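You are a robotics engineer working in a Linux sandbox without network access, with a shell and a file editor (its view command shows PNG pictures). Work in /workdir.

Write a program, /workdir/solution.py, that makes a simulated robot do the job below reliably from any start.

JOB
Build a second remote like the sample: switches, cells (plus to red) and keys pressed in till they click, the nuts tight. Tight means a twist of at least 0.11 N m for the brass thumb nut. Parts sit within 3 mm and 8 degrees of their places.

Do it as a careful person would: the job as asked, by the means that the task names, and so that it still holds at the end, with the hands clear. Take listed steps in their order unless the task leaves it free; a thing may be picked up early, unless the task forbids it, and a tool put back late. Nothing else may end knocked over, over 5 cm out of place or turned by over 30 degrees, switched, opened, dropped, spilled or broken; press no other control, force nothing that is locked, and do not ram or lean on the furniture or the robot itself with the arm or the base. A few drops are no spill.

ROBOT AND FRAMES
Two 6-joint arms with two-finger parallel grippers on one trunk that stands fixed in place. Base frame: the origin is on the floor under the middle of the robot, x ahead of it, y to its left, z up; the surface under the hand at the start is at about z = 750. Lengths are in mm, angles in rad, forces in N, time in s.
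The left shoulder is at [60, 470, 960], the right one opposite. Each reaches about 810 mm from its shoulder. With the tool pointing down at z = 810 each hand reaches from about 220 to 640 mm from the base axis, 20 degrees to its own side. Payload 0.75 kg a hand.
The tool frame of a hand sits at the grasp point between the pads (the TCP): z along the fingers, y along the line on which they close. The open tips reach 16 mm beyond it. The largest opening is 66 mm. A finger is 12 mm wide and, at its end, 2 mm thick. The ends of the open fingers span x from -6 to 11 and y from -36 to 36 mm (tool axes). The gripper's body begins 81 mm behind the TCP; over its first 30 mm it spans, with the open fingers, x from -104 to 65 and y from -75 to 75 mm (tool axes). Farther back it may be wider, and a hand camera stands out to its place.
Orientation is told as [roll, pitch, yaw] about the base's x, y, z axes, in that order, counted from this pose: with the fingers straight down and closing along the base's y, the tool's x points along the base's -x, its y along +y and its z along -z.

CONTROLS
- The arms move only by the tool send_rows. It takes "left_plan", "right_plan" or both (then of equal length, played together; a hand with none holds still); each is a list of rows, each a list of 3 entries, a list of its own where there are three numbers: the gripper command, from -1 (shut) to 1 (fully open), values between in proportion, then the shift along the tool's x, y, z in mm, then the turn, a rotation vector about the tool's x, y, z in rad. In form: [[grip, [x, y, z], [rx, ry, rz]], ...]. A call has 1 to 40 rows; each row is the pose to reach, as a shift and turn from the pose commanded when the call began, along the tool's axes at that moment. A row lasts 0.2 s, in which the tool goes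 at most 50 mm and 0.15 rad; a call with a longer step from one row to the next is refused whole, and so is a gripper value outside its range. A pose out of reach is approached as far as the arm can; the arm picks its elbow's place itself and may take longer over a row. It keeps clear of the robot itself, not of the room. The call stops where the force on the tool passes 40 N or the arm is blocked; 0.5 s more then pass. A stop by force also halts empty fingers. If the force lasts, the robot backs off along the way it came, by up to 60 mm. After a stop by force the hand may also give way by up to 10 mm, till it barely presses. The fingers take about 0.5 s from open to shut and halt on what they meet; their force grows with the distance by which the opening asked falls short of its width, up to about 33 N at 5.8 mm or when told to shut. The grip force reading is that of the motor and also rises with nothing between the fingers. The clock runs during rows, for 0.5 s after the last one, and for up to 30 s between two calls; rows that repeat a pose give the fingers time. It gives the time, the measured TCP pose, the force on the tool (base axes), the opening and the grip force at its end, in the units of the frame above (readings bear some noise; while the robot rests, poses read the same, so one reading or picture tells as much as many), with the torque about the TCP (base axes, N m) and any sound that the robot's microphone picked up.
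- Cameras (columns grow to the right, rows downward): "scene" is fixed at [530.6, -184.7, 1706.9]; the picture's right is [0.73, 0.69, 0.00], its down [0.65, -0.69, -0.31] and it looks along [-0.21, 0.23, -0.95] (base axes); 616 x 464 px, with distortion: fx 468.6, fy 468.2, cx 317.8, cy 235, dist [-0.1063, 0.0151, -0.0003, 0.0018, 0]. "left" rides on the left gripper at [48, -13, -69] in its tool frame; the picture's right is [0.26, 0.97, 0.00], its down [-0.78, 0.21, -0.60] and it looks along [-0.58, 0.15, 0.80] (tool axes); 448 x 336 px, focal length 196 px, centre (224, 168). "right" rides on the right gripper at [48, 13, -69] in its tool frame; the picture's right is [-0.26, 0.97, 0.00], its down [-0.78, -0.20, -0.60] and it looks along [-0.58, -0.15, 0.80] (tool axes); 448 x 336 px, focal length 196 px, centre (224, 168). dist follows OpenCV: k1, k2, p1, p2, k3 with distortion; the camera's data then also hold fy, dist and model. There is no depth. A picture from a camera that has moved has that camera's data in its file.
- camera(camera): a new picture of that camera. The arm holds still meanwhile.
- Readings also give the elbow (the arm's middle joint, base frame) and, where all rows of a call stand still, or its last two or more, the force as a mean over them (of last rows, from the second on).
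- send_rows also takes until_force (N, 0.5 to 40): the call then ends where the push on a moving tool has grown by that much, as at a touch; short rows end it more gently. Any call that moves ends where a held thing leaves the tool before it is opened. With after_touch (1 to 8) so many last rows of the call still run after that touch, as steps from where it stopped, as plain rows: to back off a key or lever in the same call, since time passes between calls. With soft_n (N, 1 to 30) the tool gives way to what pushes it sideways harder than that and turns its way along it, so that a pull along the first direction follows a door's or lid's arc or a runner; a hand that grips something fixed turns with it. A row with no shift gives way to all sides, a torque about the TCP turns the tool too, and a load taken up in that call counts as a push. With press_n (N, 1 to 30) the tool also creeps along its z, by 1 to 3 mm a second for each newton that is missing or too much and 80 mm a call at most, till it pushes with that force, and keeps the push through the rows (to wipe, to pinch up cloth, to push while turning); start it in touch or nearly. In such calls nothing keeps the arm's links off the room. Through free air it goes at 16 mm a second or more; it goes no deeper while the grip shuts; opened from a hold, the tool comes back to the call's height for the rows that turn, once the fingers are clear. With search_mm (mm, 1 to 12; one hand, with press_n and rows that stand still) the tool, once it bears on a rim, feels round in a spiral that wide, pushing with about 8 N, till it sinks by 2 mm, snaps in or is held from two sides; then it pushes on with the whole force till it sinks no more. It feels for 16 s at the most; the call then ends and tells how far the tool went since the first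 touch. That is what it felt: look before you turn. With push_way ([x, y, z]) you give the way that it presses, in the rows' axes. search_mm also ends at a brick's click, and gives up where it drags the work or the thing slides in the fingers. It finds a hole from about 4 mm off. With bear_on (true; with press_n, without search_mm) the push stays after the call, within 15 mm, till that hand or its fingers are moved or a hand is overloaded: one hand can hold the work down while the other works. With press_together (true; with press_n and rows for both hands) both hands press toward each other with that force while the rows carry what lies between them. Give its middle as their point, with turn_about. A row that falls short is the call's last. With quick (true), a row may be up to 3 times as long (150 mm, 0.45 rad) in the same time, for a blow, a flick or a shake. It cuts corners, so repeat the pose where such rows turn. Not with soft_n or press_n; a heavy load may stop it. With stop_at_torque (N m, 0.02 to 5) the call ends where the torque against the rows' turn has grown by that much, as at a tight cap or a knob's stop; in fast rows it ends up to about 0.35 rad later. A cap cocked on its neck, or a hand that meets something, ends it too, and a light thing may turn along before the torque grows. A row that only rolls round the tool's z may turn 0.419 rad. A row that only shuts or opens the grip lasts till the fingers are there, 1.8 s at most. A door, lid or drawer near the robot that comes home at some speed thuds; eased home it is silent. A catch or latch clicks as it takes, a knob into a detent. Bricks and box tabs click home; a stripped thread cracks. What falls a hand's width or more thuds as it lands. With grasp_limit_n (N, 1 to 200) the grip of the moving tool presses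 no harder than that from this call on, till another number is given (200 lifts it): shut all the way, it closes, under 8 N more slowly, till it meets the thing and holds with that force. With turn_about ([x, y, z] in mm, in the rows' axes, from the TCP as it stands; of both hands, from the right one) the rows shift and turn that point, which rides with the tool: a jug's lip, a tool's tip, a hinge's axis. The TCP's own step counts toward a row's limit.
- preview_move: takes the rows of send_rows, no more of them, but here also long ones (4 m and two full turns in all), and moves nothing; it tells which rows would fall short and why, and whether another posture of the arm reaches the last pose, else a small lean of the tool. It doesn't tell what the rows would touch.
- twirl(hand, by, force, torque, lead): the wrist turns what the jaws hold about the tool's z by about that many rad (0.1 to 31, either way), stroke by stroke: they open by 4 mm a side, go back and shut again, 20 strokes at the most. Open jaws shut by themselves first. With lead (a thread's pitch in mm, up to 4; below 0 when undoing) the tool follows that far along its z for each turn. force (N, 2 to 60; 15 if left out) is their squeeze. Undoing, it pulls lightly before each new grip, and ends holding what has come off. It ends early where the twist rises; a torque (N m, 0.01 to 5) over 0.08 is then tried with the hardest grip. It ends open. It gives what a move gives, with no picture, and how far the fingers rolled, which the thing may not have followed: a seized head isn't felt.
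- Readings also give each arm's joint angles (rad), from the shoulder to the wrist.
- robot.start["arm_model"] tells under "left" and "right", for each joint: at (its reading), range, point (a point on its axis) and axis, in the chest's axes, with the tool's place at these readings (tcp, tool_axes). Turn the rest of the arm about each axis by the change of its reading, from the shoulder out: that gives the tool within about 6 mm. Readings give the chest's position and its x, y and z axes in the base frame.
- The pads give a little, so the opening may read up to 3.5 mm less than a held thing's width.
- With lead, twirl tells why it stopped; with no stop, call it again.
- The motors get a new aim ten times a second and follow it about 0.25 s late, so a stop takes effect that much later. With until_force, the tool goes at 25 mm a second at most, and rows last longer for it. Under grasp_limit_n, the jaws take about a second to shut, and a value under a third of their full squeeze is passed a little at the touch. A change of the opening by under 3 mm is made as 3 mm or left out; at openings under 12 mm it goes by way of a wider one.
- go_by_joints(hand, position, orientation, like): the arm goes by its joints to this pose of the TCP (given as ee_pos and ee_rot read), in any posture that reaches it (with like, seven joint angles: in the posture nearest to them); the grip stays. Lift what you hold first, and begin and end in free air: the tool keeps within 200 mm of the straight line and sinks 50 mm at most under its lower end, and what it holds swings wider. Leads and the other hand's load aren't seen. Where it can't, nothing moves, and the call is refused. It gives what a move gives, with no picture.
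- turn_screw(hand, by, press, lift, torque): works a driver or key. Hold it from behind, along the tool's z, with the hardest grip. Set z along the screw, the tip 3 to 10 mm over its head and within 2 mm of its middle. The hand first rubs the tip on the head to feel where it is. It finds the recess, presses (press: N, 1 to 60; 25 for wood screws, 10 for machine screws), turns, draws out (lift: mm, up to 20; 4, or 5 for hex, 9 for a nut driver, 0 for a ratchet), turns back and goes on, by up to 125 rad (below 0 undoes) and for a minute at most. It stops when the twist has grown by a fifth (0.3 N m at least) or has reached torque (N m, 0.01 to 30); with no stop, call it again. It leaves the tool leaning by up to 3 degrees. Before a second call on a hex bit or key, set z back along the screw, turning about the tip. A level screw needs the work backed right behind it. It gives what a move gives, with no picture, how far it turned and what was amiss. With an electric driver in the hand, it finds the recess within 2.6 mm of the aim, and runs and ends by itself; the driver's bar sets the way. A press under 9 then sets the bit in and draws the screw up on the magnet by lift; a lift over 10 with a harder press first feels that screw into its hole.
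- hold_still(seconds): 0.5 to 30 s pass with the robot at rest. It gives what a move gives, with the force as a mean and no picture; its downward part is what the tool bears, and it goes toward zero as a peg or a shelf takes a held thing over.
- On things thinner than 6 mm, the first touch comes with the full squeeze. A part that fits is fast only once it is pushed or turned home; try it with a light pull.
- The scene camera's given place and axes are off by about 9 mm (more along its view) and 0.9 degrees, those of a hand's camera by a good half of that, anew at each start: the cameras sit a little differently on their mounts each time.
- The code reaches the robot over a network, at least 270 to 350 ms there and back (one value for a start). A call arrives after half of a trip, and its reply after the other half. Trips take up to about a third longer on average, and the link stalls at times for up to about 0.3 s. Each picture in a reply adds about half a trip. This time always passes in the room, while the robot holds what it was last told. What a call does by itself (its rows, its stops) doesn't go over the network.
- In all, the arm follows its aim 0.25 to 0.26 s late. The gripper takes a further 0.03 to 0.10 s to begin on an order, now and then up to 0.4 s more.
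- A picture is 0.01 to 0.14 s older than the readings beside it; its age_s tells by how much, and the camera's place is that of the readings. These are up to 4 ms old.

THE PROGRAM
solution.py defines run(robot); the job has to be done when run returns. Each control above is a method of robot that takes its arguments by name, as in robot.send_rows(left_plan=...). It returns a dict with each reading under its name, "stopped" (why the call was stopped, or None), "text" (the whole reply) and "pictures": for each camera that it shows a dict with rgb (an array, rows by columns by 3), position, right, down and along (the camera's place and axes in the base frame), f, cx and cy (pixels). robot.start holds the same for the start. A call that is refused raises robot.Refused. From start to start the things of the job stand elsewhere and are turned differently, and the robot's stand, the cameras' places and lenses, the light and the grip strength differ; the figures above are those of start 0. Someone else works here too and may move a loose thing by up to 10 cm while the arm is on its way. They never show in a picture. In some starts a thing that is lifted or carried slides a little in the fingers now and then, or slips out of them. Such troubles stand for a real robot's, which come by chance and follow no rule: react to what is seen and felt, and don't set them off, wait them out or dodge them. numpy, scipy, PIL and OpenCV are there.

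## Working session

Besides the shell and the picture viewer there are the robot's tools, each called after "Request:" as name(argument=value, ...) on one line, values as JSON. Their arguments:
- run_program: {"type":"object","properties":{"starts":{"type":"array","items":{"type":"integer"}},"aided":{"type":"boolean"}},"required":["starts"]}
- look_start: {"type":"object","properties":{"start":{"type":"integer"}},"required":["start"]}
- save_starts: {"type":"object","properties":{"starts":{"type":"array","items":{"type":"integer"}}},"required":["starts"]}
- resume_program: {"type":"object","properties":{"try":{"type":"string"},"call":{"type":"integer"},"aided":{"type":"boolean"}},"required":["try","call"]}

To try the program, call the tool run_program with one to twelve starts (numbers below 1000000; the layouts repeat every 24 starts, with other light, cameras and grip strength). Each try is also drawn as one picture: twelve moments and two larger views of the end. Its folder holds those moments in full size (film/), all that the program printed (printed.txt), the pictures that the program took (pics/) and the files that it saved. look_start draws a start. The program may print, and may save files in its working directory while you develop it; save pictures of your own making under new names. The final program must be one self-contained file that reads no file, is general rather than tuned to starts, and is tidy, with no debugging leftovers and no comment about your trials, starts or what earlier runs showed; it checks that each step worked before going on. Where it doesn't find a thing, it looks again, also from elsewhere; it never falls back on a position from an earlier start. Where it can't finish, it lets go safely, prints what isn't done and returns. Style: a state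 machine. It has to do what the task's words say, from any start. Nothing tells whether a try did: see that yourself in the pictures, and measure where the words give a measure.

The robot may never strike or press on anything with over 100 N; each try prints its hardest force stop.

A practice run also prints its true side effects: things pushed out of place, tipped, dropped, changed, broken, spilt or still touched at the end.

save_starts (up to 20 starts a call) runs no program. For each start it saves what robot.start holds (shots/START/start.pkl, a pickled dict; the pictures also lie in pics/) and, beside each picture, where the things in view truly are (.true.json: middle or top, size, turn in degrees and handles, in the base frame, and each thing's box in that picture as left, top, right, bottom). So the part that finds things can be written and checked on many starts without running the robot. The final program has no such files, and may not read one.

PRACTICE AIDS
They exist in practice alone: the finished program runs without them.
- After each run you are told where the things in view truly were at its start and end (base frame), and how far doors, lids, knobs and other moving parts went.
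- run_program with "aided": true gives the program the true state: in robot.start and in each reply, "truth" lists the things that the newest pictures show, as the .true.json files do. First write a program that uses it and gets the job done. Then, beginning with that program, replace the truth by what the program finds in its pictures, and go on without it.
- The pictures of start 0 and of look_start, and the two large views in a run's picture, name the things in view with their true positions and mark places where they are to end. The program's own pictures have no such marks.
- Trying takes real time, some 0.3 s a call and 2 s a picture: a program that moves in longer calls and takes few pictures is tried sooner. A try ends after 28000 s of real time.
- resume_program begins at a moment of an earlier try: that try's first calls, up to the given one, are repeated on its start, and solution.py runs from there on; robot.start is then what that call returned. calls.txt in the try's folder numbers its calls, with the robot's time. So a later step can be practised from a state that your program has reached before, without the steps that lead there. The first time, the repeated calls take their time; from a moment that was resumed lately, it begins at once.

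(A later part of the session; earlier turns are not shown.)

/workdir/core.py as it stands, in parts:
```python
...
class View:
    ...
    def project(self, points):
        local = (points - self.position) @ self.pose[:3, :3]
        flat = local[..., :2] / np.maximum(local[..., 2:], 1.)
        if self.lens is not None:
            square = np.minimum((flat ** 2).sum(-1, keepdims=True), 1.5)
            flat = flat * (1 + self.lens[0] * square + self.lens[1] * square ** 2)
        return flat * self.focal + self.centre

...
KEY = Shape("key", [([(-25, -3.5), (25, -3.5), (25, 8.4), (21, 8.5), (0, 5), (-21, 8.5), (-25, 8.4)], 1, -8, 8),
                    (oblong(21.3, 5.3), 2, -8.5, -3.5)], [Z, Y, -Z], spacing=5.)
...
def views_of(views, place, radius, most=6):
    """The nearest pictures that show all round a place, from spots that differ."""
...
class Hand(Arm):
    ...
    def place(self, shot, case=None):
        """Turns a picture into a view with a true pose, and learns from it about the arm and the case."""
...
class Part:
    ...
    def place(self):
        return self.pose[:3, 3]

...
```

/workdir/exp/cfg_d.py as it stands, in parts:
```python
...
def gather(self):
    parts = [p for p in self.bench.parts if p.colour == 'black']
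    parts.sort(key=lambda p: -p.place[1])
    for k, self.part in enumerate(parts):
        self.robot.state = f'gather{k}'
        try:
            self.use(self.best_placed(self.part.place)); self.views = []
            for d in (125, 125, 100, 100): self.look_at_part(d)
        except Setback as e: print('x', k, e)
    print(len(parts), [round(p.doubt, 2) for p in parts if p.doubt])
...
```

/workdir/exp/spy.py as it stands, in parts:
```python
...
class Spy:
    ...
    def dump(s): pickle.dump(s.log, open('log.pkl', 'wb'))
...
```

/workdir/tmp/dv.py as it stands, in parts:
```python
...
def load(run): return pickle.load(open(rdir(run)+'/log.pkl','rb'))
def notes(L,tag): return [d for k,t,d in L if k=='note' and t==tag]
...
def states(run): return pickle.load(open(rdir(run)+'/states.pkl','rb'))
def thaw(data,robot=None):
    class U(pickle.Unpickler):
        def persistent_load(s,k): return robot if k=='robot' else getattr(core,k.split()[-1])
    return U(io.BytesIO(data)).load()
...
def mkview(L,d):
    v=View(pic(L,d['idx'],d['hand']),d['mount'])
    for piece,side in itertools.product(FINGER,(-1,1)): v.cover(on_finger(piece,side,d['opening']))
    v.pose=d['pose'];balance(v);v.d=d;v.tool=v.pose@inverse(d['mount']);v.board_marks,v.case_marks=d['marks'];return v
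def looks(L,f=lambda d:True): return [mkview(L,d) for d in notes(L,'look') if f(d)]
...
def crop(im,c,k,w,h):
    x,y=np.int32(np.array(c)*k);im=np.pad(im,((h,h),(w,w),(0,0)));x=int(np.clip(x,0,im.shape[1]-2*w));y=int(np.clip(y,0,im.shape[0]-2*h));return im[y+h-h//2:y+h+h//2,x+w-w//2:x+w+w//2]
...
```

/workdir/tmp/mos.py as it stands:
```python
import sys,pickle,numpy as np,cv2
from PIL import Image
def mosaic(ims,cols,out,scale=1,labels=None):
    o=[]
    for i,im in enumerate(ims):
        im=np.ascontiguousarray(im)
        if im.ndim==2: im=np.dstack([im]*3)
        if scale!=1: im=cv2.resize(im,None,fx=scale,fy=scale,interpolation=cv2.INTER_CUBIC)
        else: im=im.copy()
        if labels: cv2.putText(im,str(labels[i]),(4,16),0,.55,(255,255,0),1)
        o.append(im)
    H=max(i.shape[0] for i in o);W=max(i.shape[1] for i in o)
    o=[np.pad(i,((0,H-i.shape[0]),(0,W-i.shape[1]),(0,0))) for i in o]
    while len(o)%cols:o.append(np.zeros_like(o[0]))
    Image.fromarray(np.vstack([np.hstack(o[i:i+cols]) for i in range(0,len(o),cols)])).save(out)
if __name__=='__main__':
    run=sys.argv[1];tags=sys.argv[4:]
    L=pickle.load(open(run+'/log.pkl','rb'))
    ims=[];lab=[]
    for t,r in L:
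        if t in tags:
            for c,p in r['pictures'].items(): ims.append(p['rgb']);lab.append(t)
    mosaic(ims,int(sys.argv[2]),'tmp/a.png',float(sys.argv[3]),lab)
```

Request:
run_program(starts=[272,275,258,263,255,262,260,254])

```text
start 272: the program ran to its end; ended at 381 s after 155 calls; force stops 0; side effects: none; picture: runs/027_start272/film.png
truly, at the start (base frame, mm): clear key plate middle [484.0, -120.0, 770.0], turned -90.0 degrees; key switch middle [343.0, 100.0, 764.0], turned 90.0 degrees; key switch middle [465.0, 304.0, 764.0], turned -35.0 degrees; key switch middle [326.0, 164.0, 764.0], turned 97.0 degrees; key switch middle [342.0, 16.0, 764.0], turned 11.0 degrees; key switch middle [323.0, 322.0, 764.0], turned 174.0 degrees; key switch middle [529.0, 221.0, 764.0], turned 7.0 degrees; key switch middle [348.0, 220.0, 764.0], turned -155.0 degrees; key switch middle [352.0, 253.0, 764.0], turned -83.0 degrees; orange cell middle [489.0, -265.0, 766.0], turned -90.0 degrees; orange cell middle [441.0, -265.0, 766.0], turned -90.0 degrees; brass thumb nut middle [393.0, -192.0, 766.0], turned -123.0 degrees; brass thumb nut middle [425.0, -77.0, 766.0], turned 70.0 degrees; blue rocker key middle [394.0, -252.0, 768.0], turned 81.0 degrees; red rocker key middle [344.0, -59.0, 768.0], turned 81.0 degrees; green rocker key middle [331.0, -178.0, 768.0], turned -5.0 degrees
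truly, at the end (base frame, mm): clear key plate middle [484.0, -120.0, 770.0], turned -90.0 degrees; key switch middle [343.0, 100.0, 764.0], turned 90.0 degrees; key switch middle [465.0, 304.0, 764.0], turned -35.0 degrees; key switch middle [326.0, 164.0, 764.0], turned 97.0 degrees; key switch middle [342.0, 16.0, 764.0], turned 11.0 degrees; key switch middle [323.0, 322.0, 764.0], turned 174.0 degrees; key switch middle [529.0, 221.0, 764.0], turned 7.0 degrees; key switch middle [348.0, 220.0, 764.0], turned -155.0 degrees; key switch middle [352.0, 253.0, 764.0], turned -83.0 degrees; orange cell middle [489.0, -265.0, 766.0], turned -90.0 degrees; orange cell middle [441.0, -265.0, 766.0], turned -90.0 degrees; brass thumb nut middle [393.0, -192.0, 766.0], turned -123.0 degrees; brass thumb nut middle [425.0, -77.0, 766.0], turned 70.0 degrees; blue rocker key middle [394.0, -252.0, 768.0], turned 81.0 degrees; red rocker key middle [344.0, -59.0, 768.0], turned 81.0 degrees; green rocker key middle [331.0, -178.0, 768.0], turned -5.0 degrees
9 [np.float64(0.23)]

start 275: the program ran to its end; ended at 376 s after 154 calls; force stops 0; side effects: none; picture: runs/027_start275/film.png
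truly, at the start (base frame, mm): clear key plate middle [434.0, -120.0, 770.0], turned -90.0 degrees; key switch middle [282.0, 202.0, 764.0], turned 99.0 degrees; key switch middle [281.0, 376.0, 764.0], turned 98.0 degrees; key switch middle [273.0, 273.0, 764.0], turned 162.0 degrees; key switch middle [272.0, 315.0, 764.0], turned 149.0 degrees; key switch middle [288.0, 57.0, 764.0], turned 57.0 degrees; key switch middle [464.0, 146.0, 764.0], turned -23.0 degrees; key switch middle [339.0, 257.0, 764.0], turned -40.0 degrees; key switch middle [471.0, 318.0, 764.0], turned -12.0 degrees; orange cell middle [439.0, -265.0, 766.0], turned -90.0 degrees; orange cell middle [391.0, -265.0, 766.0], turned -90.0 degrees; brass thumb nut middle [371.0, -331.0, 757.0], turned -154.0 degrees; brass thumb nut middle [285.0, -276.0, 766.0], turned 147.0 degrees; blue rocker key middle [426.0, -334.0, 764.0], turned -162.0 degrees; red rocker key middle [348.0, -236.0, 768.0], turned 25.0 degrees; green rocker key middle [282.0, -130.0, 768.0], turned -113.0 degrees
truly, at the end (base frame, mm): clear key plate middle [434.0, -120.0, 770.0], turned -90.0 degrees; key switch middle [282.0, 202.0, 764.0], turned 99.0 degrees; key switch middle [281.0, 376.0, 764.0], turned 98.0 degrees; key switch middle [273.0, 273.0, 764.0], turned 167.0 degrees; key switch middle [272.0, 315.0, 764.0], turned 150.0 degrees; key switch middle [288.0, 57.0, 764.0], turned 56.0 degrees; key switch middle [464.0, 146.0, 764.0], turned -23.0 degrees; key switch middle [434.0, 276.0, 764.0], turned -36.0 degrees; key switch middle [471.0, 318.0, 764.0], turned -12.0 degrees; orange cell middle [439.0, -265.0, 766.0], turned -90.0 degrees; orange cell middle [391.0, -265.0, 766.0], turned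 -90.0 degrees; brass thumb nut middle [371.0, -331.0, 757.0], turned -154.0 degrees; brass thumb nut middle [285.0, -276.0, 766.0], turned 147.0 degrees; blue rocker key middle [426.0, -334.0, 764.0], turned -162.0 degrees; green rocker key middle [282.0, -130.0, 768.0], turned -113.0 degrees; black rocker key middle [348.0, -140.0, 768.0], turned 84.0 degrees
9 [np.float64(0.0)]

start 258: the program ran to its end; ended at 393 s after 159 calls; force stops 0; side effects: none; picture: runs/027_start258/film.png
truly, at the start (base frame, mm): clear key plate middle [484.0, -120.0, 770.0], turned -90.0 degrees; key switch middle [331.0, 65.0, 764.0], turned 113.0 degrees; key switch middle [544.0, 319.0, 759.0], turned -7.0 degrees; key switch middle [330.0, 295.0, 764.0], turned 29.0 degrees; key switch middle [518.0, 94.0, 764.0], turned 160.0 degrees; key switch middle [447.0, 291.0, 764.0], turned 1.0 degrees; key switch middle [400.0, 224.0, 764.0], turned -153.0 degrees; key switch middle [340.0, 131.0, 764.0], turned -178.0 degrees; key switch middle [320.0, 255.0, 764.0], turned -165.0 degrees; orange cell middle [489.0, -265.0, 766.0], turned -90.0 degrees; orange cell middle [441.0, -265.0, 766.0], turned -90.0 degrees; brass thumb nut middle [336.0, -298.0, 766.0], turned -108.0 degrees; brass thumb nut middle [322.0, -186.0, 766.0], turned -73.0 degrees; blue rocker key middle [352.0, -133.0, 768.0], turned 99.0 degrees; red rocker key middle [537.0, 29.0, 765.0], turned -128.0 degrees; green rocker key middle [379.0, -227.0, 768.0], turned -154.0 degrees
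truly, at the end (base frame, mm): clear key plate middle [484.0, -120.0, 770.0], turned -90.0 degrees; key switch middle [331.0, 65.0, 764.0], turned 113.0 degrees; key switch middle [544.0, 319.0, 759.0], turned -7.0 degrees; key switch middle [330.0, 295.0, 764.0], turned 29.0 degrees; key switch middle [518.0, 94.0, 764.0], turned 160.0 degrees; key switch middle [447.0, 291.0, 764.0], turned 1.0 degrees; key switch middle [400.0, 224.0, 764.0], turned -153.0 degrees; key switch middle [340.0, 131.0, 764.0], turned -178.0 degrees; key switch middle [320.0, 255.0, 764.0], turned -165.0 degrees; orange cell middle [489.0, -265.0, 766.0], turned -90.0 degrees; orange cell middle [441.0, -265.0, 766.0], turned -90.0 degrees; brass thumb nut middle [336.0, -298.0, 766.0], turned -108.0 degrees; brass thumb nut middle [322.0, -186.0, 766.0], turned -73.0 degrees; blue rocker key middle [352.0, -133.0, 768.0], turned 99.0 degrees; red rocker key middle [537.0, 29.0, 765.0], turned -128.0 degrees; green rocker key middle [379.0, -227.0, 768.0], turned -154.0 degrees
9 [np.float64(0.14), np.float64(0.03)]

start 263: the program ran to its end; ended at 378 s after 156 calls; force stops 0; side effects: none; picture: runs/027_start263/film.png
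truly, at the start (base frame, mm): clear key plate middle [484.0, -20.0, 770.0], turned -90.0 degrees; key switch middle [542.0, 189.0, 760.0], turned 0.0 degrees; key switch middle [338.0, 218.0, 764.0], turned -143.0 degrees; key switch middle [399.0, 363.0, 764.0], turned 180.0 degrees; key switch middle [482.0, 395.0, 764.0], turned 58.0 degrees; key switch middle [528.0, 303.0, 764.0], turned 6.0 degrees; key switch middle [436.0, 331.0, 764.0], turned -50.0 degrees; key switch middle [327.0, 372.0, 764.0], turned 47.0 degrees; key switch middle [341.0, 140.0, 764.0], turned 126.0 degrees; orange cell middle [489.0, -165.0, 766.0], turned -90.0 degrees; orange cell middle [441.0, -165.0, 766.0], turned -90.0 degrees; brass thumb nut middle [540.0, 1.0, 757.0], turned -93.0 degrees; brass thumb nut middle [358.0, -231.0, 760.0], turned 13.0 degrees; blue rocker key middle [346.0, -31.0, 768.0], turned -46.0 degrees; red rocker key middle [533.0, 140.0, 767.0], turned -69.0 degrees; green rocker key middle [346.0, -90.0, 768.0], turned -68.0 degrees
truly, at the end (base frame, mm): clear key plate middle [484.0, -20.0, 770.0], turned -90.0 degrees; key switch middle [542.0, 189.0, 760.0], turned 0.0 degrees; key switch middle [338.0, 218.0, 764.0], turned -143.0 degrees; key switch middle [399.0, 363.0, 764.0], turned 180.0 degrees; key switch middle [482.0, 395.0, 764.0], turned 58.0 degrees; key switch middle [528.0, 303.0, 764.0], turned 6.0 degrees; key switch middle [436.0, 331.0, 764.0], turned -50.0 degrees; key switch middle [327.0, 372.0, 764.0], turned 47.0 degrees; key switch middle [341.0, 140.0, 764.0], turned 126.0 degrees; orange cell middle [489.0, -165.0, 766.0], turned -90.0 degrees; orange cell middle [441.0, -165.0, 766.0], turned -90.0 degrees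; brass thumb nut middle [540.0, 1.0, 757.0], turned -93.0 degrees; brass thumb nut middle [358.0, -231.0, 760.0], turned 13.0 degrees; blue rocker key middle [346.0, -31.0, 768.0], turned -46.0 degrees; red rocker key middle [533.0, 140.0, 767.0], turned -69.0 degrees; green rocker key middle [346.0, -90.0, 768.0], turned -68.0 degrees
9 []

start 255: the program ran to its end; ended at 406 s after 158 calls; force stops 0; side effects: none; picture: runs/027_start255/film.png
truly, at the start (base frame, mm): clear key plate middle [434.0, -120.0, 770.0], turned -90.0 degrees; key switch middle [260.0, 135.0, 758.0], turned -179.0 degrees; key switch middle [279.0, 15.0, 764.0], turned 96.0 degrees; key switch middle [343.0, 247.0, 764.0], turned -168.0 degrees; key switch middle [465.0, 70.0, 764.0], turned -89.0 degrees; key switch middle [377.0, -77.0, 764.0], turned 176.0 degrees; key switch middle [285.0, 337.0, 764.0], turned 13.0 degrees; key switch middle [475.0, 334.0, 764.0], turned 4.0 degrees; key switch middle [286.0, 381.0, 764.0], turned -159.0 degrees; orange cell middle [439.0, -265.0, 766.0], turned -90.0 degrees; orange cell middle [391.0, -265.0, 766.0], turned -90.0 degrees; brass thumb nut middle [289.0, -331.0, 757.0], turned -6.0 degrees; brass thumb nut middle [290.0, -236.0, 766.0], turned 45.0 degrees; blue rocker key middle [295.0, -128.0, 768.0], turned -84.0 degrees; red rocker key middle [506.0, 179.0, 758.0], turned -26.0 degrees; green rocker key middle [313.0, -288.0, 768.0], turned -79.0 degrees
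truly, at the end (base frame, mm): clear key plate middle [434.0, -120.0, 770.0], turned -90.0 degrees; key switch middle [260.0, 135.0, 758.0], turned -179.0 degrees; key switch middle [279.0, 15.0, 764.0], turned 96.0 degrees; key switch middle [343.0, 247.0, 764.0], turned -168.0 degrees; key switch middle [465.0, 70.0, 764.0], turned -89.0 degrees; key switch middle [377.0, -77.0, 764.0], turned 176.0 degrees; key switch middle [285.0, 337.0, 764.0], turned 13.0 degrees; key switch middle [475.0, 334.0, 764.0], turned 4.0 degrees; key switch middle [286.0, 381.0, 764.0], turned -159.0 degrees; orange cell middle [439.0, -265.0, 766.0], turned -90.0 degrees; orange cell middle [391.0, -265.0, 766.0], turned -90.0 degrees; brass thumb nut middle [289.0, -331.0, 757.0], turned -6.0 degrees; brass thumb nut middle [290.0, -236.0, 766.0], turned 45.0 degrees; blue rocker key middle [295.0, -128.0, 768.0], turned -84.0 degrees; red rocker key middle [506.0, 179.0, 758.0], turned -26.0 degrees; green rocker key middle [313.0, -288.0, 768.0], turned -79.0 degrees
9 [np.float64(0.18), np.float64(0.3)]

start 262: the program ran to its end; ended at 401 s after 158 calls; force stops 0; side effects: none; picture: runs/027_start262/film.png
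truly, at the start (base frame, mm): clear key plate middle [484.0, -170.0, 770.0], turned -90.0 degrees; key switch middle [350.0, 145.0, 764.0], turned -121.0 degrees; key switch middle [333.0, -23.0, 764.0], turned 82.0 degrees; key switch middle [327.0, 100.0, 764.0], turned 134.0 degrees; key switch middle [555.0, 206.0, 755.0], turned 176.0 degrees; key switch middle [454.0, 219.0, 764.0], turned 87.0 degrees; key switch middle [331.0, 52.0, 764.0], turned -172.0 degrees; key switch middle [303.0, 250.0, 759.0], turned 177.0 degrees; key switch middle [522.0, 277.0, 764.0], turned -22.0 degrees; orange cell middle [489.0, -315.0, 766.0], turned -90.0 degrees; orange cell middle [441.0, -315.0, 766.0], turned -90.0 degrees; brass thumb nut middle [526.0, -389.0, 760.0], turned 10.0 degrees; brass thumb nut middle [483.0, -382.0, 757.0], turned 47.0 degrees; blue rocker key middle [322.0, -248.0, 768.0], turned 37.0 degrees; red rocker key middle [372.0, -280.0, 768.0], turned -172.0 degrees; green rocker key middle [391.0, -215.0, 768.0], turned 152.0 degrees
truly, at the end (base frame, mm): clear key plate middle [484.0, -170.0, 770.0], turned -90.0 degrees; key switch middle [350.0, 145.0, 764.0], turned -121.0 degrees; key switch middle [333.0, -23.0, 764.0], turned 82.0 degrees; key switch middle [327.0, 100.0, 764.0], turned 134.0 degrees; key switch middle [555.0, 206.0, 755.0], turned 176.0 degrees; key switch middle [454.0, 219.0, 764.0], turned 87.0 degrees; key switch middle [331.0, 52.0, 764.0], turned -172.0 degrees; key switch middle [303.0, 250.0, 759.0], turned 177.0 degrees; key switch middle [522.0, 277.0, 764.0], turned -22.0 degrees; orange cell middle [489.0, -315.0, 766.0], turned -90.0 degrees; orange cell middle [441.0, -315.0, 766.0], turned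 -90.0 degrees; brass thumb nut middle [526.0, -389.0, 760.0], turned 10.0 degrees; brass thumb nut middle [483.0, -382.0, 757.0], turned 47.0 degrees; blue rocker key middle [322.0, -248.0, 768.0], turned 37.0 degrees; red rocker key middle [372.0, -280.0, 768.0], turned -172.0 degrees; green rocker key middle [391.0, -215.0, 768.0], turned 152.0 degrees
truly, parts that move: left pad outer key slides from 0 (shut) to 2 (open) mm: -0 at the start, -0 to -0 on the way, -0 at the end; left pad reverse key slides from 0 (shut) to 2 (open) mm: -0 at the start, -0 to -0 on the way, -0 at the end
9 [np.float64(0.22)]

start 260: the program ran to its end; ended at 525 s after 195 calls; force stops 0; side effects: none; picture: runs/027_start260/film.png
truly, at the start (base frame, mm): clear key plate middle [384.0, 30.0, 770.0], turned -90.0 degrees; key switch middle [449.0, 163.0, 755.0], turned 100.0 degrees; key switch middle [413.0, 283.0, 764.0], turned -161.0 degrees; key switch middle [350.0, 418.0, 764.0], turned 19.0 degrees; key switch middle [213.0, 521.0, 761.0], turned -180.0 degrees; key switch middle [444.0, 237.0, 759.0], turned -7.0 degrees; key switch middle [442.0, 327.0, 760.0], turned 0.0 degrees; key switch middle [255.0, 253.0, 764.0], turned 150.0 degrees; key switch middle [446.0, 439.0, 755.0], turned -169.0 degrees; orange cell middle [389.0, -115.0, 766.0], turned -90.0 degrees; orange cell middle [341.0, -115.0, 766.0], turned -90.0 degrees; brass thumb nut middle [226.0, -148.0, 766.0], turned 84.0 degrees; brass thumb nut middle [301.0, -180.0, 760.0], turned -178.0 degrees; blue rocker key middle [451.0, -104.0, 758.0], turned -62.0 degrees; red rocker key middle [270.0, 18.0, 768.0], turned 93.0 degrees; green rocker key middle [318.0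, -39.0, 768.0], turned 44.0 degrees
truly, at the end (base frame, mm): clear key plate middle [384.0, 30.0, 770.0], turned -90.0 degrees; key switch middle [449.0, 163.0, 755.0], turned 100.0 degrees; key switch middle [413.0, 283.0, 764.0], turned -161.0 degrees; key switch middle [350.0, 418.0, 764.0], turned 19.0 degrees; key switch middle [213.0, 521.0, 761.0], turned -180.0 degrees; key switch middle [444.0, 237.0, 759.0], turned -7.0 degrees; key switch middle [442.0, 327.0, 760.0], turned 0.0 degrees; key switch middle [255.0, 253.0, 764.0], turned 150.0 degrees; key switch middle [446.0, 439.0, 755.0], turned -169.0 degrees; orange cell middle [389.0, -115.0, 766.0], turned -90.0 degrees; orange cell middle [341.0, -115.0, 766.0], turned -90.0 degrees; brass thumb nut middle [226.0, -148.0, 766.0], turned 85.0 degrees; brass thumb nut middle [301.0, -180.0, 760.0], turned -178.0 degrees; blue rocker key middle [451.0, -104.0, 758.0], turned -62.0 degrees; red rocker key middle [299.0, 66.0, 768.0], turned 88.0 degrees; green rocker key middle [318.0, -39.0, 768.0], turned 44.0 degrees
13 [np.float64(0.28), np.float64(0.27), np.float64(0.01), np.float64(0.11), np.float64(0.32), np.float64(0.16)]

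start 254: the program ran to its end; ended at 409 s after 158 calls; force stops 0; side effects: none; picture: runs/027_start254/film.png
truly, at the start (base frame, mm): clear key plate middle [434.0, 30.0, 770.0], turned -90.0 degrees; key switch middle [482.0, 384.0, 763.0], turned 0.0 degrees; key switch middle [271.0, 500.0, 764.0], turned -166.0 degrees; key switch middle [260.0, 269.0, 759.0], turned -177.0 degrees; key switch middle [284.0, 357.0, 764.0], turned 165.0 degrees; key switch middle [492.0, 298.0, 760.0], turned 0.0 degrees; key switch middle [344.0, 392.0, 764.0], turned -11.0 degrees; key switch middle [380.0, 458.0, 764.0], turned -105.0 degrees; key switch middle [272.0, 449.0, 764.0], turned 132.0 degrees; orange cell middle [439.0, -115.0, 766.0], turned -90.0 degrees; orange cell middle [391.0, -115.0, 766.0], turned -90.0 degrees; brass thumb nut middle [444.0, -183.0, 757.0], turned -129.0 degrees; brass thumb nut middle [276.0, -109.0, 766.0], turned 59.0 degrees; blue rocker key middle [328.0, -39.0, 768.0], turned -73.0 degrees; red rocker key middle [293.0, 118.0, 768.0], turned -134.0 degrees; green rocker key middle [338.0, -126.0, 768.0], turned -8.0 degrees
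truly, at the end (base frame, mm): clear key plate middle [434.0, 30.0, 770.0], turned -90.0 degrees; key switch middle [482.0, 384.0, 763.0], turned 0.0 degrees; key switch middle [271.0, 500.0, 764.0], turned -166.0 degrees; key switch middle [260.0, 269.0, 759.0], turned -177.0 degrees; key switch middle [492.0, 298.0, 760.0], turned 0.0 degrees; key switch middle [380.0, 458.0, 764.0], turned -105.0 degrees; key switch middle [272.0, 449.0, 764.0], turned 132.0 degrees; orange cell middle [439.0, -115.0, 766.0], turned -90.0 degrees; orange cell middle [391.0, -115.0, 766.0], turned -90.0 degrees; brass thumb nut middle [444.0, -183.0, 757.0], turned -129.0 degrees; brass thumb nut middle [276.0, -109.0, 766.0], turned 59.0 degrees; blue rocker key middle [328.0, -39.0, 768.0], turned -73.0 degrees; red rocker key middle [293.0, 118.0, 768.0], turned -134.0 degrees; green rocker key middle [338.0, -126.0, 768.0], turned -8.0 degrees; black rocker key middle [274.0, 203.0, 768.0], turned -162.0 degrees; remote project board middle [374.0, 250.0, 759.0], turned -90.0 degrees
9 [np.float64(0.13)]
```

```bash
cd /workdir/tmp; cat > ds.py <<'EOF'
from dv import *
import json,os
def truth(layout):
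    T=json.load(open(sorted(glob.glob(f'/workdir/shots/{layout}/pics/*scene*.true.json'))[0]))['things']
    O=np.array([t['centre'] for t in T if 'plate' in t['name']][0])+[-60,220,-11]
    return np.array([np.array(t['centre'])-O for t in T if 'switch' in t['name']])
def runs(*p): return sorted(os.path.basename(d) for q in p for d in glob.glob(f'/workdir/runs/{q}*') if os.path.exists(d+'/log.pkl'))
def lay(run): return int(run.split('start')[1])%24
if __name__=='__main__':
  for run in runs('026','027'):
    S=states(run);j=thaw(S[2][2]);T=truth(lay(run))
    P=sorted([p for p in j.bench.parts if p.colour=='black'],key=lambda p:-p.place[1]);o=[];used=set()
    for k,p in enumerate(P):
        d=np.linalg.norm(T[:,:2]-p.place[:2],axis=1)
        if d.min()<8: used.add(d.argmin())
        if d.min()>8 or p.doubt or p.shape is KEY: o.append(f"{k}:{p.shape.name[0]}{'*' if d.min()<8 else ''}{p.place.round().astype(int).tolist()}d{p.doubt:.2f}")
    print(run,'L',lay(run),' '.join(o),'MISSED',[T[i].round().tolist() for i in range(8) if i not in used])
EOF
python3 ds.py
```

```text
026_start240 L 0 8:k[-19, -130, 8]d0.00 9:s[-66, -413, 16]d0.29 MISSED []
026_start242 L 2 8:k[-87, -83, 12]d0.02 MISSED []
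026_start243 L 3 7:k[-87, -27, 9]d0.05 MISSED []
026_start244 L 4 6:s[-28, -17, 8]d0.25 9:k[-35, -286, 8]d0.06 MISSED []
026_start245 L 5 8:k[-16, -167, 8]d0.00 MISSED []
026_start246 L 6 1:s[-108, 273, -4]d0.10 3:s[-110, 224, 1]d0.26 9:k[-92, -56, 8]d0.15 10:s[-107, -77, -4]d0.25 11:k[-29, -326, 8]d0.00 MISSED [[115.0, 108.0, -1.0]]
026_start247 L 7 6:s[125, -13, -4]d0.29 7:s[127, -30, -4]d0.23 10:s[-34, -416, 8]d0.32 MISSED []
026_start249 L 9 6:s*[-98, -14, 5]d0.17 9:s[-107, -307, -4]d0.12 10:k[-90, -390, 8]d0.14 MISSED []
026_start250 L 10 8:s[117, -33, 2]d0.32 MISSED []
027_start254 L 14 8:k[-100, -46, 8]d0.13 MISSED []
027_start255 L 15 4:s*[-113, 35, 0]d0.18 8:s[115, -254, 2]d0.30 MISSED []
027_start258 L 18 0:s*[121, 219, -1]d0.14 8:k[-89, -113, 8]d0.03 MISSED []
027_start260 L 20 0:s[-108, 336, -4]d0.28 7:s*[120, -13, 2]d0.27 8:k[-88, -63, 8]d0.01 10:s[-107, -92, -4]d0.11 11:k[-110, -268, 15]d0.32 12:s[137, -364, -1]d0.16 MISSED []
027_start262 L 22 7:k[-100, -66, 8]d0.22 MISSED []
027_start263 L 23 4:k[-77, 107, 8]d0.00 MISSED []
027_start272 L 8 8:k[-86, -447, -1]d0.23 MISSED []
027_start275 L 11 8:k[-26, -240, 8]d0.00 MISSED []
```

```bash
cd /workdir/tmp; cat mos.py; cat > h52.py <<'EOF'
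from ds import *
rows=[]
for a in sys.argv[1:]:
    run,ks=a.split(':');L=load(run);j=thaw(states(run)[2][2]);P=sorted([p for p in j.bench.parts if p.colour=='black'],key=lambda p:-p.place[1])
    for k in map(int,ks.split(',')):
        V=looks(L,lambda d:d['tag']==f'gather{k}');p=P[k]
        for v in V[:4]:
            im=big(v,2,.6);im=crop(im,v.project(p.place[None])[0],2,240,200).copy();cv2.putText(im,f'{run[-3:]}:{k}',(2,12),0,.45,(255,255,0));rows.append(im)
        rows+=[np.zeros((200,240,3),np.uint8)]*(4-len(V[:4]))
while len(rows)%8: rows.append(np.zeros((200,240,3),np.uint8))
im=np.vstack([np.hstack(rows[i:i+8]) for i in range(0,len(rows),8)]);cv2.imwrite('a.png',im[...,::-1])
EOF
python3 h52.py 026_start250:8 027_start255:8,4 027_start260:7,12,11 026_start247:6 027_start262:7 026_start246:9,11 027_start272:8 026_start249:10
```

```text
import sys,pickle,numpy as np,cv2
from PIL import Image
def mosaic(ims,cols,out,scale=1,labels=None):
    o=[]
    for i,im in enumerate(ims):
        im=np.ascontiguousarray(im)
        if im.ndim==2: im=np.dstack([im]*3)
        if scale!=1: im=cv2.resize(im,None,fx=scale,fy=scale,interpolation=cv2.INTER_CUBIC)
        else: im=im.copy()
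        if labels: cv2.putText(im,str(labels[i]),(4,16),0,.55,(255,255,0),1)
        o.append(im)
    H=max(i.shape[0] for i in o);W=max(i.shape[1] for i in o)
    o=[np.pad(i,((0,H-i.shape[0]),(0,W-i.shape[1]),(0,0))) for i in o]
    while len(o)%cols:o.append(np.zeros_like(o[0]))
    Image.fromarray(np.vstack([np.hstack(o[i:i+cols]) for i in range(0,len(o),cols)])).save(out)
if __name__=='__main__':
    run=sys.argv[1];tags=sys.argv[4:]
    L=pickle.load(open(run+'/log.pkl','rb'))
    ims=[];lab=[]
    for t,r in L:
        if t in tags:
            for c,p in r['pictures'].items(): ims.append(p['rgb']);lab.append(t)
    mosaic(ims,int(sys.argv[2]),'tmp/a.png',float(sys.argv[3]),lab)
```

View /workdir/tmp/a.png

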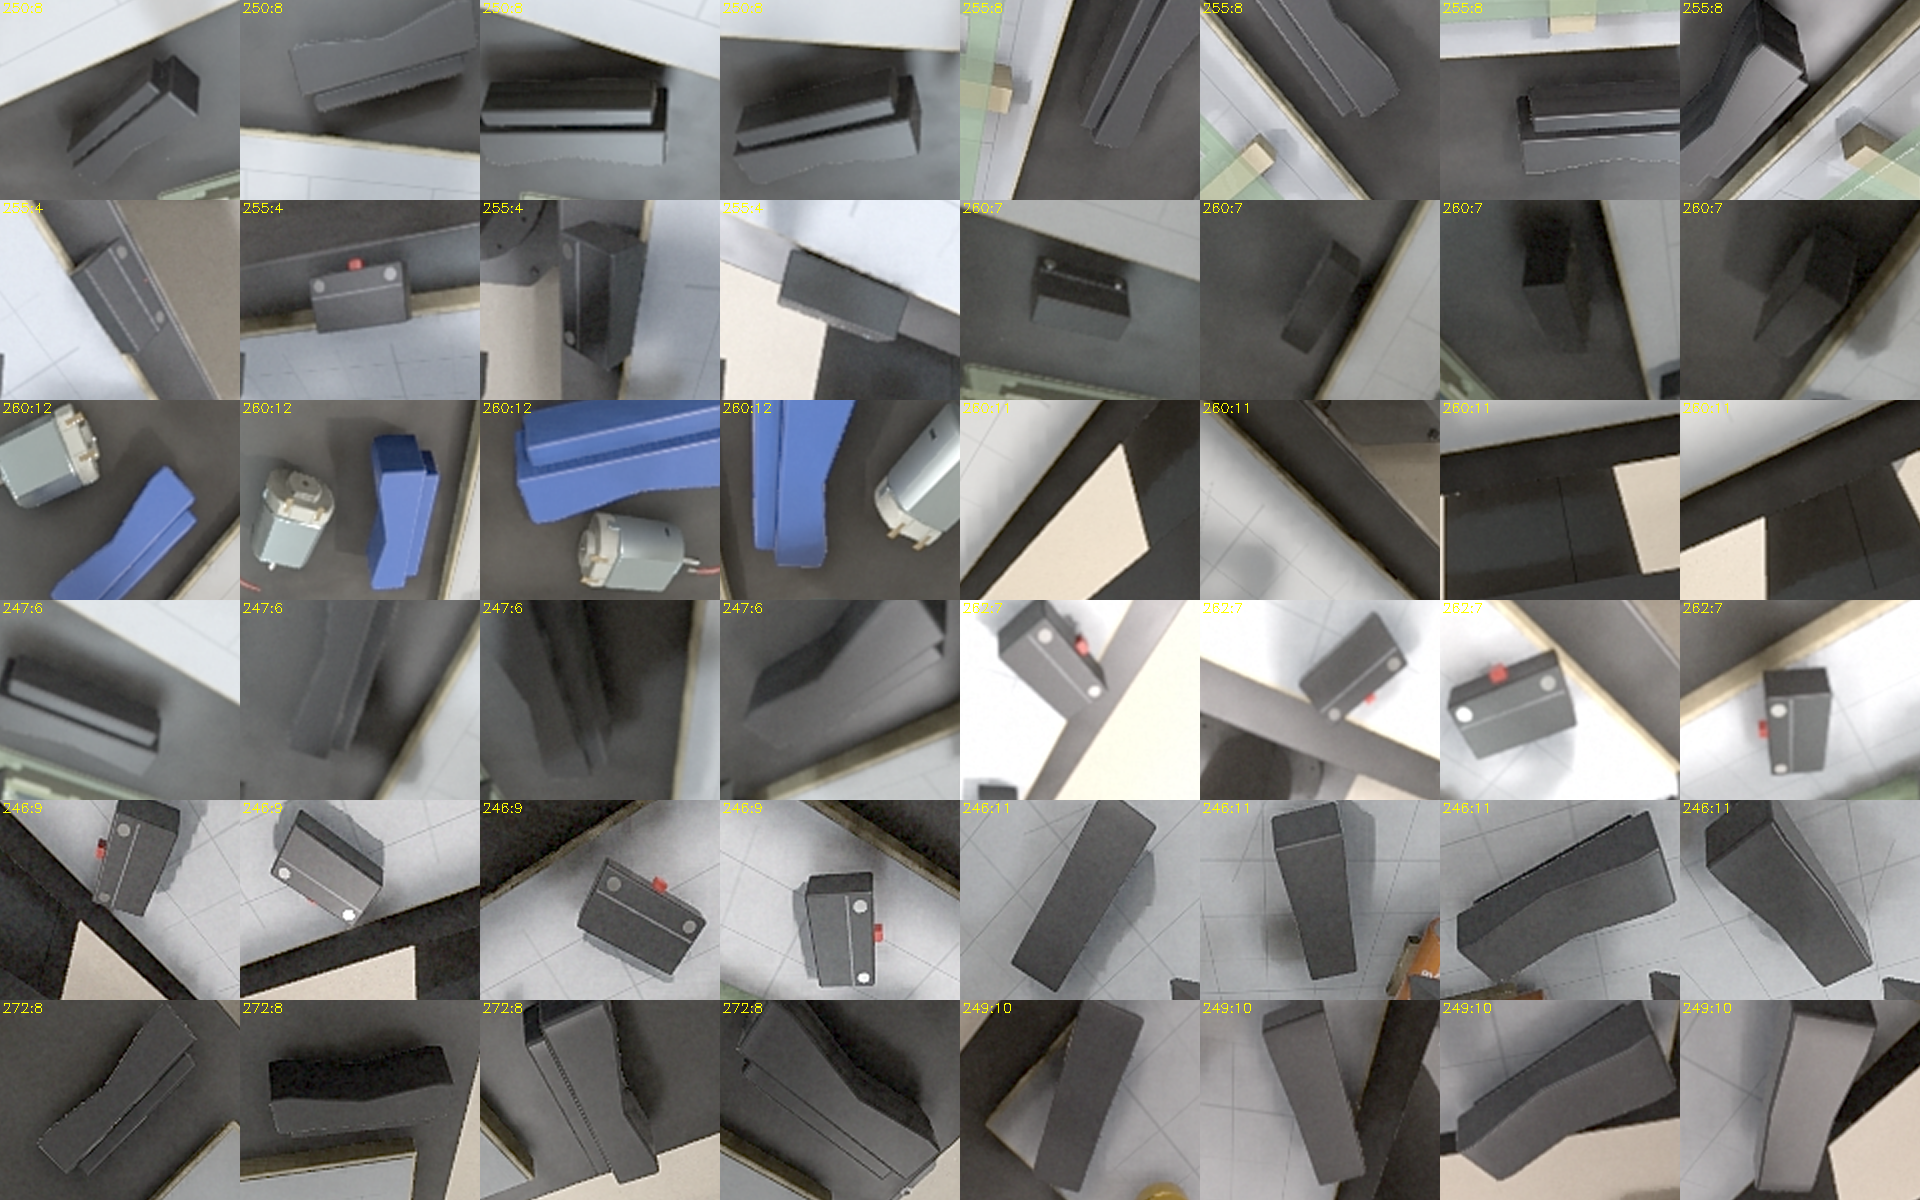

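```bash
cd /workdir/tmp; cat > mkds.py <<'EOF'
from ds import *
KEYS={0:(-19,-130),2:(-87,-83),3:(-87,-27),4:(-35,-286),5:(-16,-167),6:(-29,-326),7:(126,-22),9:(-90,-390),10:(128,-38),14:(-100,-46),15:(126,-241),18:(-89,-113),20:(-88,-63),22:(136,29),23:(-77,107),8:(-86,-447),11:(-26,-240),1:(-75,-271)}
def slim(v):
    v.layers={};v.rgb=v.rgb.astype(np.uint8);return v
if __name__=='__main__':
  sites=[]
  for run in runs('026','027'):
    L=load(run);j=thaw(states(run)[2][2]);T=truth(lay(run));SV=looks(L,lambda d:d['tag']=='survey')
    P=sorted([p for p in j.bench.parts if p.colour=='black'],key=lambda p:-p.place[1])
    for k,p in enumerate(P):
        d=np.linalg.norm(T[:,:2]-p.place[:2],axis=1);dk=np.linalg.norm(KEYS[lay(run)]-p.place[:2])
        lab='S' if d.min()<8 else 'K' if dk<22 else 'near' if d.min()<32 else 'N'
        if lab=='S' and abs(p.place[0])<95 and not p.doubt and k%4: continue
        sites.append(dict(name=f'{run[-3:]}:{k}',lab=lab,place=p.place,true=T[d.argmin()] if lab=='S' else np.r_[KEYS[lay(run)],0] if lab=='K' else None,close=looks(L,lambda d:d['tag']==f'gather{k}'),far=views_of(SV,p.place,15)))
    for s in sites[-len(P):]: pass
  for run in runs('025_start130','025_start135','025_start142','025_start134','025_start140'):
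    L=load(run);S=states(run);T=truth(lay(run));LK=notes(L,'look')
    for (n,st,d),(n2,_,d2) in zip(S,S[1:]):
        if st=='inspect':
            j=thaw(d);j2=thaw(d2);p=j.part
            if p.colour=='black' and (p.doubt or not any(np.linalg.norm(q.place-p.place)<16 for q in j2.bench.parts)):
                V=[mkview(L,q) for q in LK if q['tag']=='inspect' and n<q['n']<=n2]
                print(run,n,p.shape.name,p.place.round(),round(p.doubt,2),len(V),'kept' if any(np.linalg.norm(q.place-p.place)<16 for q in j2.bench.parts) else 'lost')
                sites.append(dict(name=f'{run[-3:]}@{n}',lab='?',place=p.place,true=None,close=V,far=[]))
  for s in sites:
    for v in s['close']+s['far']: slim(v)
  pickle.dump(sites,open('sites.pkl','wb'));print(Counter(s['lab'] for s in sites))
EOF
python3 mkds.py; ls -la sites.pkl
```

```text
025_start130 948 key [  53. -253.    9.] 0.26 4 lost
025_start130 957 key [128. -38.  -1.] 0.26 4 lost
025_start130 1029 key [  66. -253.    8.] 0.22 4 lost
025_start130 1102 key [  61. -253.    9.] 0.19 4 lost
025_start130 1112 key [119. -41.  -1.] 0.29 4 kept
025_start130 1120 key [133. -36.   1.] 0.36 4 lost
025_start130 1193 key [ 203. -249.   -0.] 0.22 4 kept
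025_start130 1201 key [  63. -185.    8.] 0.23 4 lost
025_start130 1211 key [119. -41.  -0.] 0.31 4 kept
025_start134 760 key [-100.  -46.    9.] 0.16 4 lost
025_start134 769 key [ 203. -268.   -0.] 0.25 4 lost
025_start134 902 key [  51. -253.    9.] 0.26 4 lost
025_start134 976 key [-21.  55.  28.] 0.28 4 kept
025_start134 1008 key [-13.  53.  22.] 0.0 4 lost
025_start134 1027 key [-31.  60.   9.] 0.0 4 lost
025_start134 1052 key [-60. -53.  33.] 0.33 4 lost
025_start134 1123 key [  69. -186.    8.] 0.29 4 lost
025_start134 1194 key [  57. -253.    8.] 0.2 4 lost
025_start134 1203 key [  69. -184.    9.] 0.33 4 lost
025_start134 1273 key [  51. -183.    8.] 0.2 4 lost
025_start134 1282 key [  62. -254.    9.] 0.23 4 lost
025_start134 1291 key [-58. -37.  27.] 0.32 4 kept
025_start135 262 switch [107.  55.  14.] 0 4 lost
025_start135 288 switch [-18.  -6.  29.] 0 4 lost
025_start135 489 switch [-31. -19.  19.] 0.0 4 lost
025_start135 514 switch [103.  73.  15.] 0 4 lost
025_start135 539 switch [-127.  -55.    5.] 0 4 lost
025_start135 560 switch [-112.   34.    1.] 0.09 4 kept
025_start135 1101 key [  51. -253.    8.] 0.26 4 lost
025_start135 1174 key [  55. -253.    9.] 0.19 4 lost
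025_start135 1243 key [  51. -253.    9.] 0.27 4 lost
025_start135 1252 key [  67. -185.    8.] 0.28 4 lost
025_start140 489 switch [-108.  331.   -4.] 0.11 4 lost
025_start140 497 switch [120. -13.   1.] 0.13 4 kept
025_start140 524 switch [120. -13.   1.] 0.0 4 lost
025_start140 548 switch [-45. -66.  14.] 0.01 4 lost
025_start140 558 switch [-108. -352.   -4.] 0.14 4 lost
025_start140 567 switch [ 54. -51.  35.] 0.21 4 lost
025_start140 576 switch [-108. -317.   -4.] 0.22 4 lost
025_start140 596 switch [-29. -45.  18.] 0.0 4 lost
025_start140 620 switch [-104. -210.    5.] 0 4 lost
025_start140 642 switch [-63. -28.  34.] 0 4 lost
025_start140 668 switch [120. -13.   1.] 0 4 lost
025_start140 695 switch [-101.  -84.   -0.] 0.1 4 lost
025_start140 703 switch [-109.  -37.    3.] 0.11 4 lost
025_start140 712 switch [-113. -122.   -1.] 0.17 4 lost
025_start140 720 switch [-113.  -12.   -0.] 0.17 4 lost
025_start140 728 switch [ -98. -152.   14.] 0.17 4 lost
025_start140 736 switch [-63. -66.   8.] 0.18 4 lost
025_start140 745 switch [-114.   17.   -1.] 0.2 4 lost
025_start140 754 switch [ 29. -23.   5.] 0.2 4 lost
025_start140 832 switch [ 138. -365.   -1.] 0.12 4 kept
025_start140 841 switch [-108. -310.   -4.] 0.16 4 lost
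025_start140 852 switch [-108. -144.   -4.] 0.16 4 lost
025_start140 860 switch [-108.   18.   -4.] 0.17 4 lost
025_start140 870 switch [-103. -365.    5.] 0.2 4 lost
025_start140 880 switch [-108. -105.   -4.] 0.23 4 lost
025_start140 889 switch [-110.  -29.   -2.] 0.24 4 lost
025_start140 898 switch [118. -13.  -0.] 0.27 4 lost
025_start140 907 switch [-107.  215.   -4.] 0.27 4 lost
025_start140 985 switch [ 141. -363.   -1.] 0.09 4 lost
025_start140 994 switch [-110. -243.    1.] 0.14 4 lost
025_start140 1004 switch [-107. -372.   -4.] 0.15 4 lost
025_start140 1012 switch [-107. -332.   -4.] 0.18 4 lost
025_start140 1021 switch [-107. -276.   -4.] 0.19 4 lost
025_start140 1031 switch [-109.  -35.    2.] 0.19 4 lost
025_start140 1040 switch [-107.  336.   -4.] 0.21 4 lost
025_start140 1048 switch [-110.  -90.   -0.] 0.23 4 lost
025_start140 1057 switch [-108. -182.   -4.] 0.23 4 lost
025_start140 1066 switch [-110. -145.    1.] 0.26 4 lost
025_start140 1074 switch [117. -13.   2.] 0.26 4 kept
025_start140 1102 switch [-97.  28.  12.] 0.12 4 kept
025_start140 1110 switch [-105.   38.    6.] 0.13 4 lost
025_start140 1119 switch [-97.  -1.  12.] 0.18 4 lost
025_start140 1127 switch [-101.  -27.    1.] 0.22 4 lost
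025_start140 1135 switch [-106.  -89.   -4.] 0.28 4 lost
025_start140 1145 switch [116. -13.   1.] 0.3 4 kept
025_start142 726 key [-108.   51.    8.] 0.22 4 lost
025_start142 797 key [  65. -185.    9.] 0.22 4 lost
025_start142 806 key [-26.  57.   8.] 0.26 4 kept
025_start142 881 key [  63. -253.    9.] 0.24 4 lost
025_start142 890 key [120.  30.  -1.] 0.29 4 kept
025_start142 920 key [-118.   12.    8.] 0.26 4 lost
025_start142 928 key [184.   4.  -0.] 0.33 4 lost
025_start142 1008 key [  68. -185.    8.] 0.22 4 lost
025_start142 1016 key [  52. -252.    8.] 0.24 4 lost
025_start142 1025 key [186.  -3.  -1.] 0.27 4 lost
025_start142 1105 key [  64. -252.    8.] 0.25 4 lost
025_start142 1114 key [119.  39.   4.] 0.35 4 lost
025_start142 1123 key [200. 261.  -0.] 0.4 4 lost
025_start142 1158 key [204. 246.  -1.] 0.0 4 lost
025_start142 1183 key [226. 302.  -1.] 0.19 4 lost
025_start142 1191 key [223. 248.  -1.] 0.23 4 lost
025_start142 1199 key [131.  26.  -1.] 0.31 4 kept
025_start142 1240 key [117.  18.   2.] 0.0 4 lost
025_start142 1248 key [199. 271.  -1.] 0.34 4 lost
Counter({'?': 96, 'S': 79, 'K': 17, 'N': 10, 'near': 3})
-rw-r--r-- 1 agent agent 693569023 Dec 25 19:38 sites.pkl
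```

```bash
cd /workdir/tmp; python3 - <<'EOF'
from ds import *
S=pickle.load(open('sites.pkl','rb'));out=[];c=0
for s in S:
    n=s['name']
    if s['lab']=='?':
        if n in('130@957','130@1112','130@1120','130@1211'): s['lab']='K';s['true']=np.array([128,-38,0.])
        elif n in('142@890','142@1114','142@1199'): s['lab']='K';s['true']=np.array([136,29,0.])
        elif n in('140@497','140@668','140@1074','140@1145'): s['lab']='S';s['true']=np.array([120,-13,0.])
        elif n=='135@560': s['lab']='S';s['true']=np.array([-114,35,0.])
        elif n in('140@524','140@898','135@262','135@288','135@514','135@539','134@760','142@1240','140@620','140@642','140@1102','140@1110'): continue
        else:
            s['lab']='N';c+=1
            if n[:3]=='140' and s['place'][0]<-95 and c%3: continue
            if abs(s['place'][0]-58)<14 and s['place'][1]<-180 and c%3: continue
    if s['lab']=='S' and abs(s['place'][0])<104 and int(n.split(':')[-1])%3: continue
    out.append(s)
print(Counter(s['lab'] for s in out));pickle.dump(out,open('sites.pkl','wb'))
print([(s['name'],s['lab']) for s in out if s['lab']in'KS'])
EOF
ls -la sites.pkl
```

```text
Counter({'S': 53, 'N': 48, 'K': 24, 'near': 3})
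[('240:0', 'S'), ('240:4', 'S'), ('240:6', 'S'), ('240:8', 'K'), ('242:0', 'S'), ('242:1', 'S'), ('242:7', 'S'), ('242:8', 'K'), ('243:0', 'S'), ('243:1', 'S'), ('243:6', 'S'), ('243:7', 'K'), ('244:0', 'S'), ('244:4', 'S'), ('244:9', 'K'), ('245:0', 'S'), ('245:3', 'S'), ('245:6', 'S'), ('245:8', 'K'), ('246:0', 'S'), ('246:5', 'S'), ('246:6', 'S'), ('246:7', 'S'), ('246:11', 'K'), ('247:0', 'S'), ('247:6', 'K'), ('247:7', 'K'), ('249:0', 'S'), ('249:2', 'S'), ('249:6', 'S'), ('249:10', 'K'), ('250:0', 'S'), ('250:1', 'S'), ('250:4', 'S'), ('250:6', 'S'), ('250:8', 'K'), ('254:0', 'S'), ('254:4', 'S'), ('254:6', 'S'), ('254:7', 'S'), ('254:8', 'K'), ('255:0', 'S'), ('255:4', 'S'), ('255:8', 'K'), ('258:0', 'S'), ('258:3', 'S'), ('258:8', 'K'), ('260:1', 'S'), ('260:2', 'S'), ('260:4', 'S'), ('260:7', 'S'), ('260:8', 'K'), ('260:9', 'S'), ('262:0', 'S'), ('262:1', 'S'), ('262:3', 'S'), ('263:0', 'S'), ('263:4', 'K'), ('263:7', 'S'), ('272:0', 'S'), ('272:3', 'S'), ('272:8', 'K'), ('275:0', 'S'), ('275:3', 'S'), ('275:8', 'K'), ('130@957', 'K'), ('130@1112', 'K'), ('130@1120', 'K'), ('130@1211', 'K'), ('135@560', 'S'), ('140@497', 'S'), ('140@668', 'S'), ('140@1074', 'S'), ('140@1145', 'S'), ('142@890', 'K'), ('142@1114', 'K'), ('142@1199', 'K')]
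-rw-r--r-- 1 agent agent 487900218 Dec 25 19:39 sites.pkl
```

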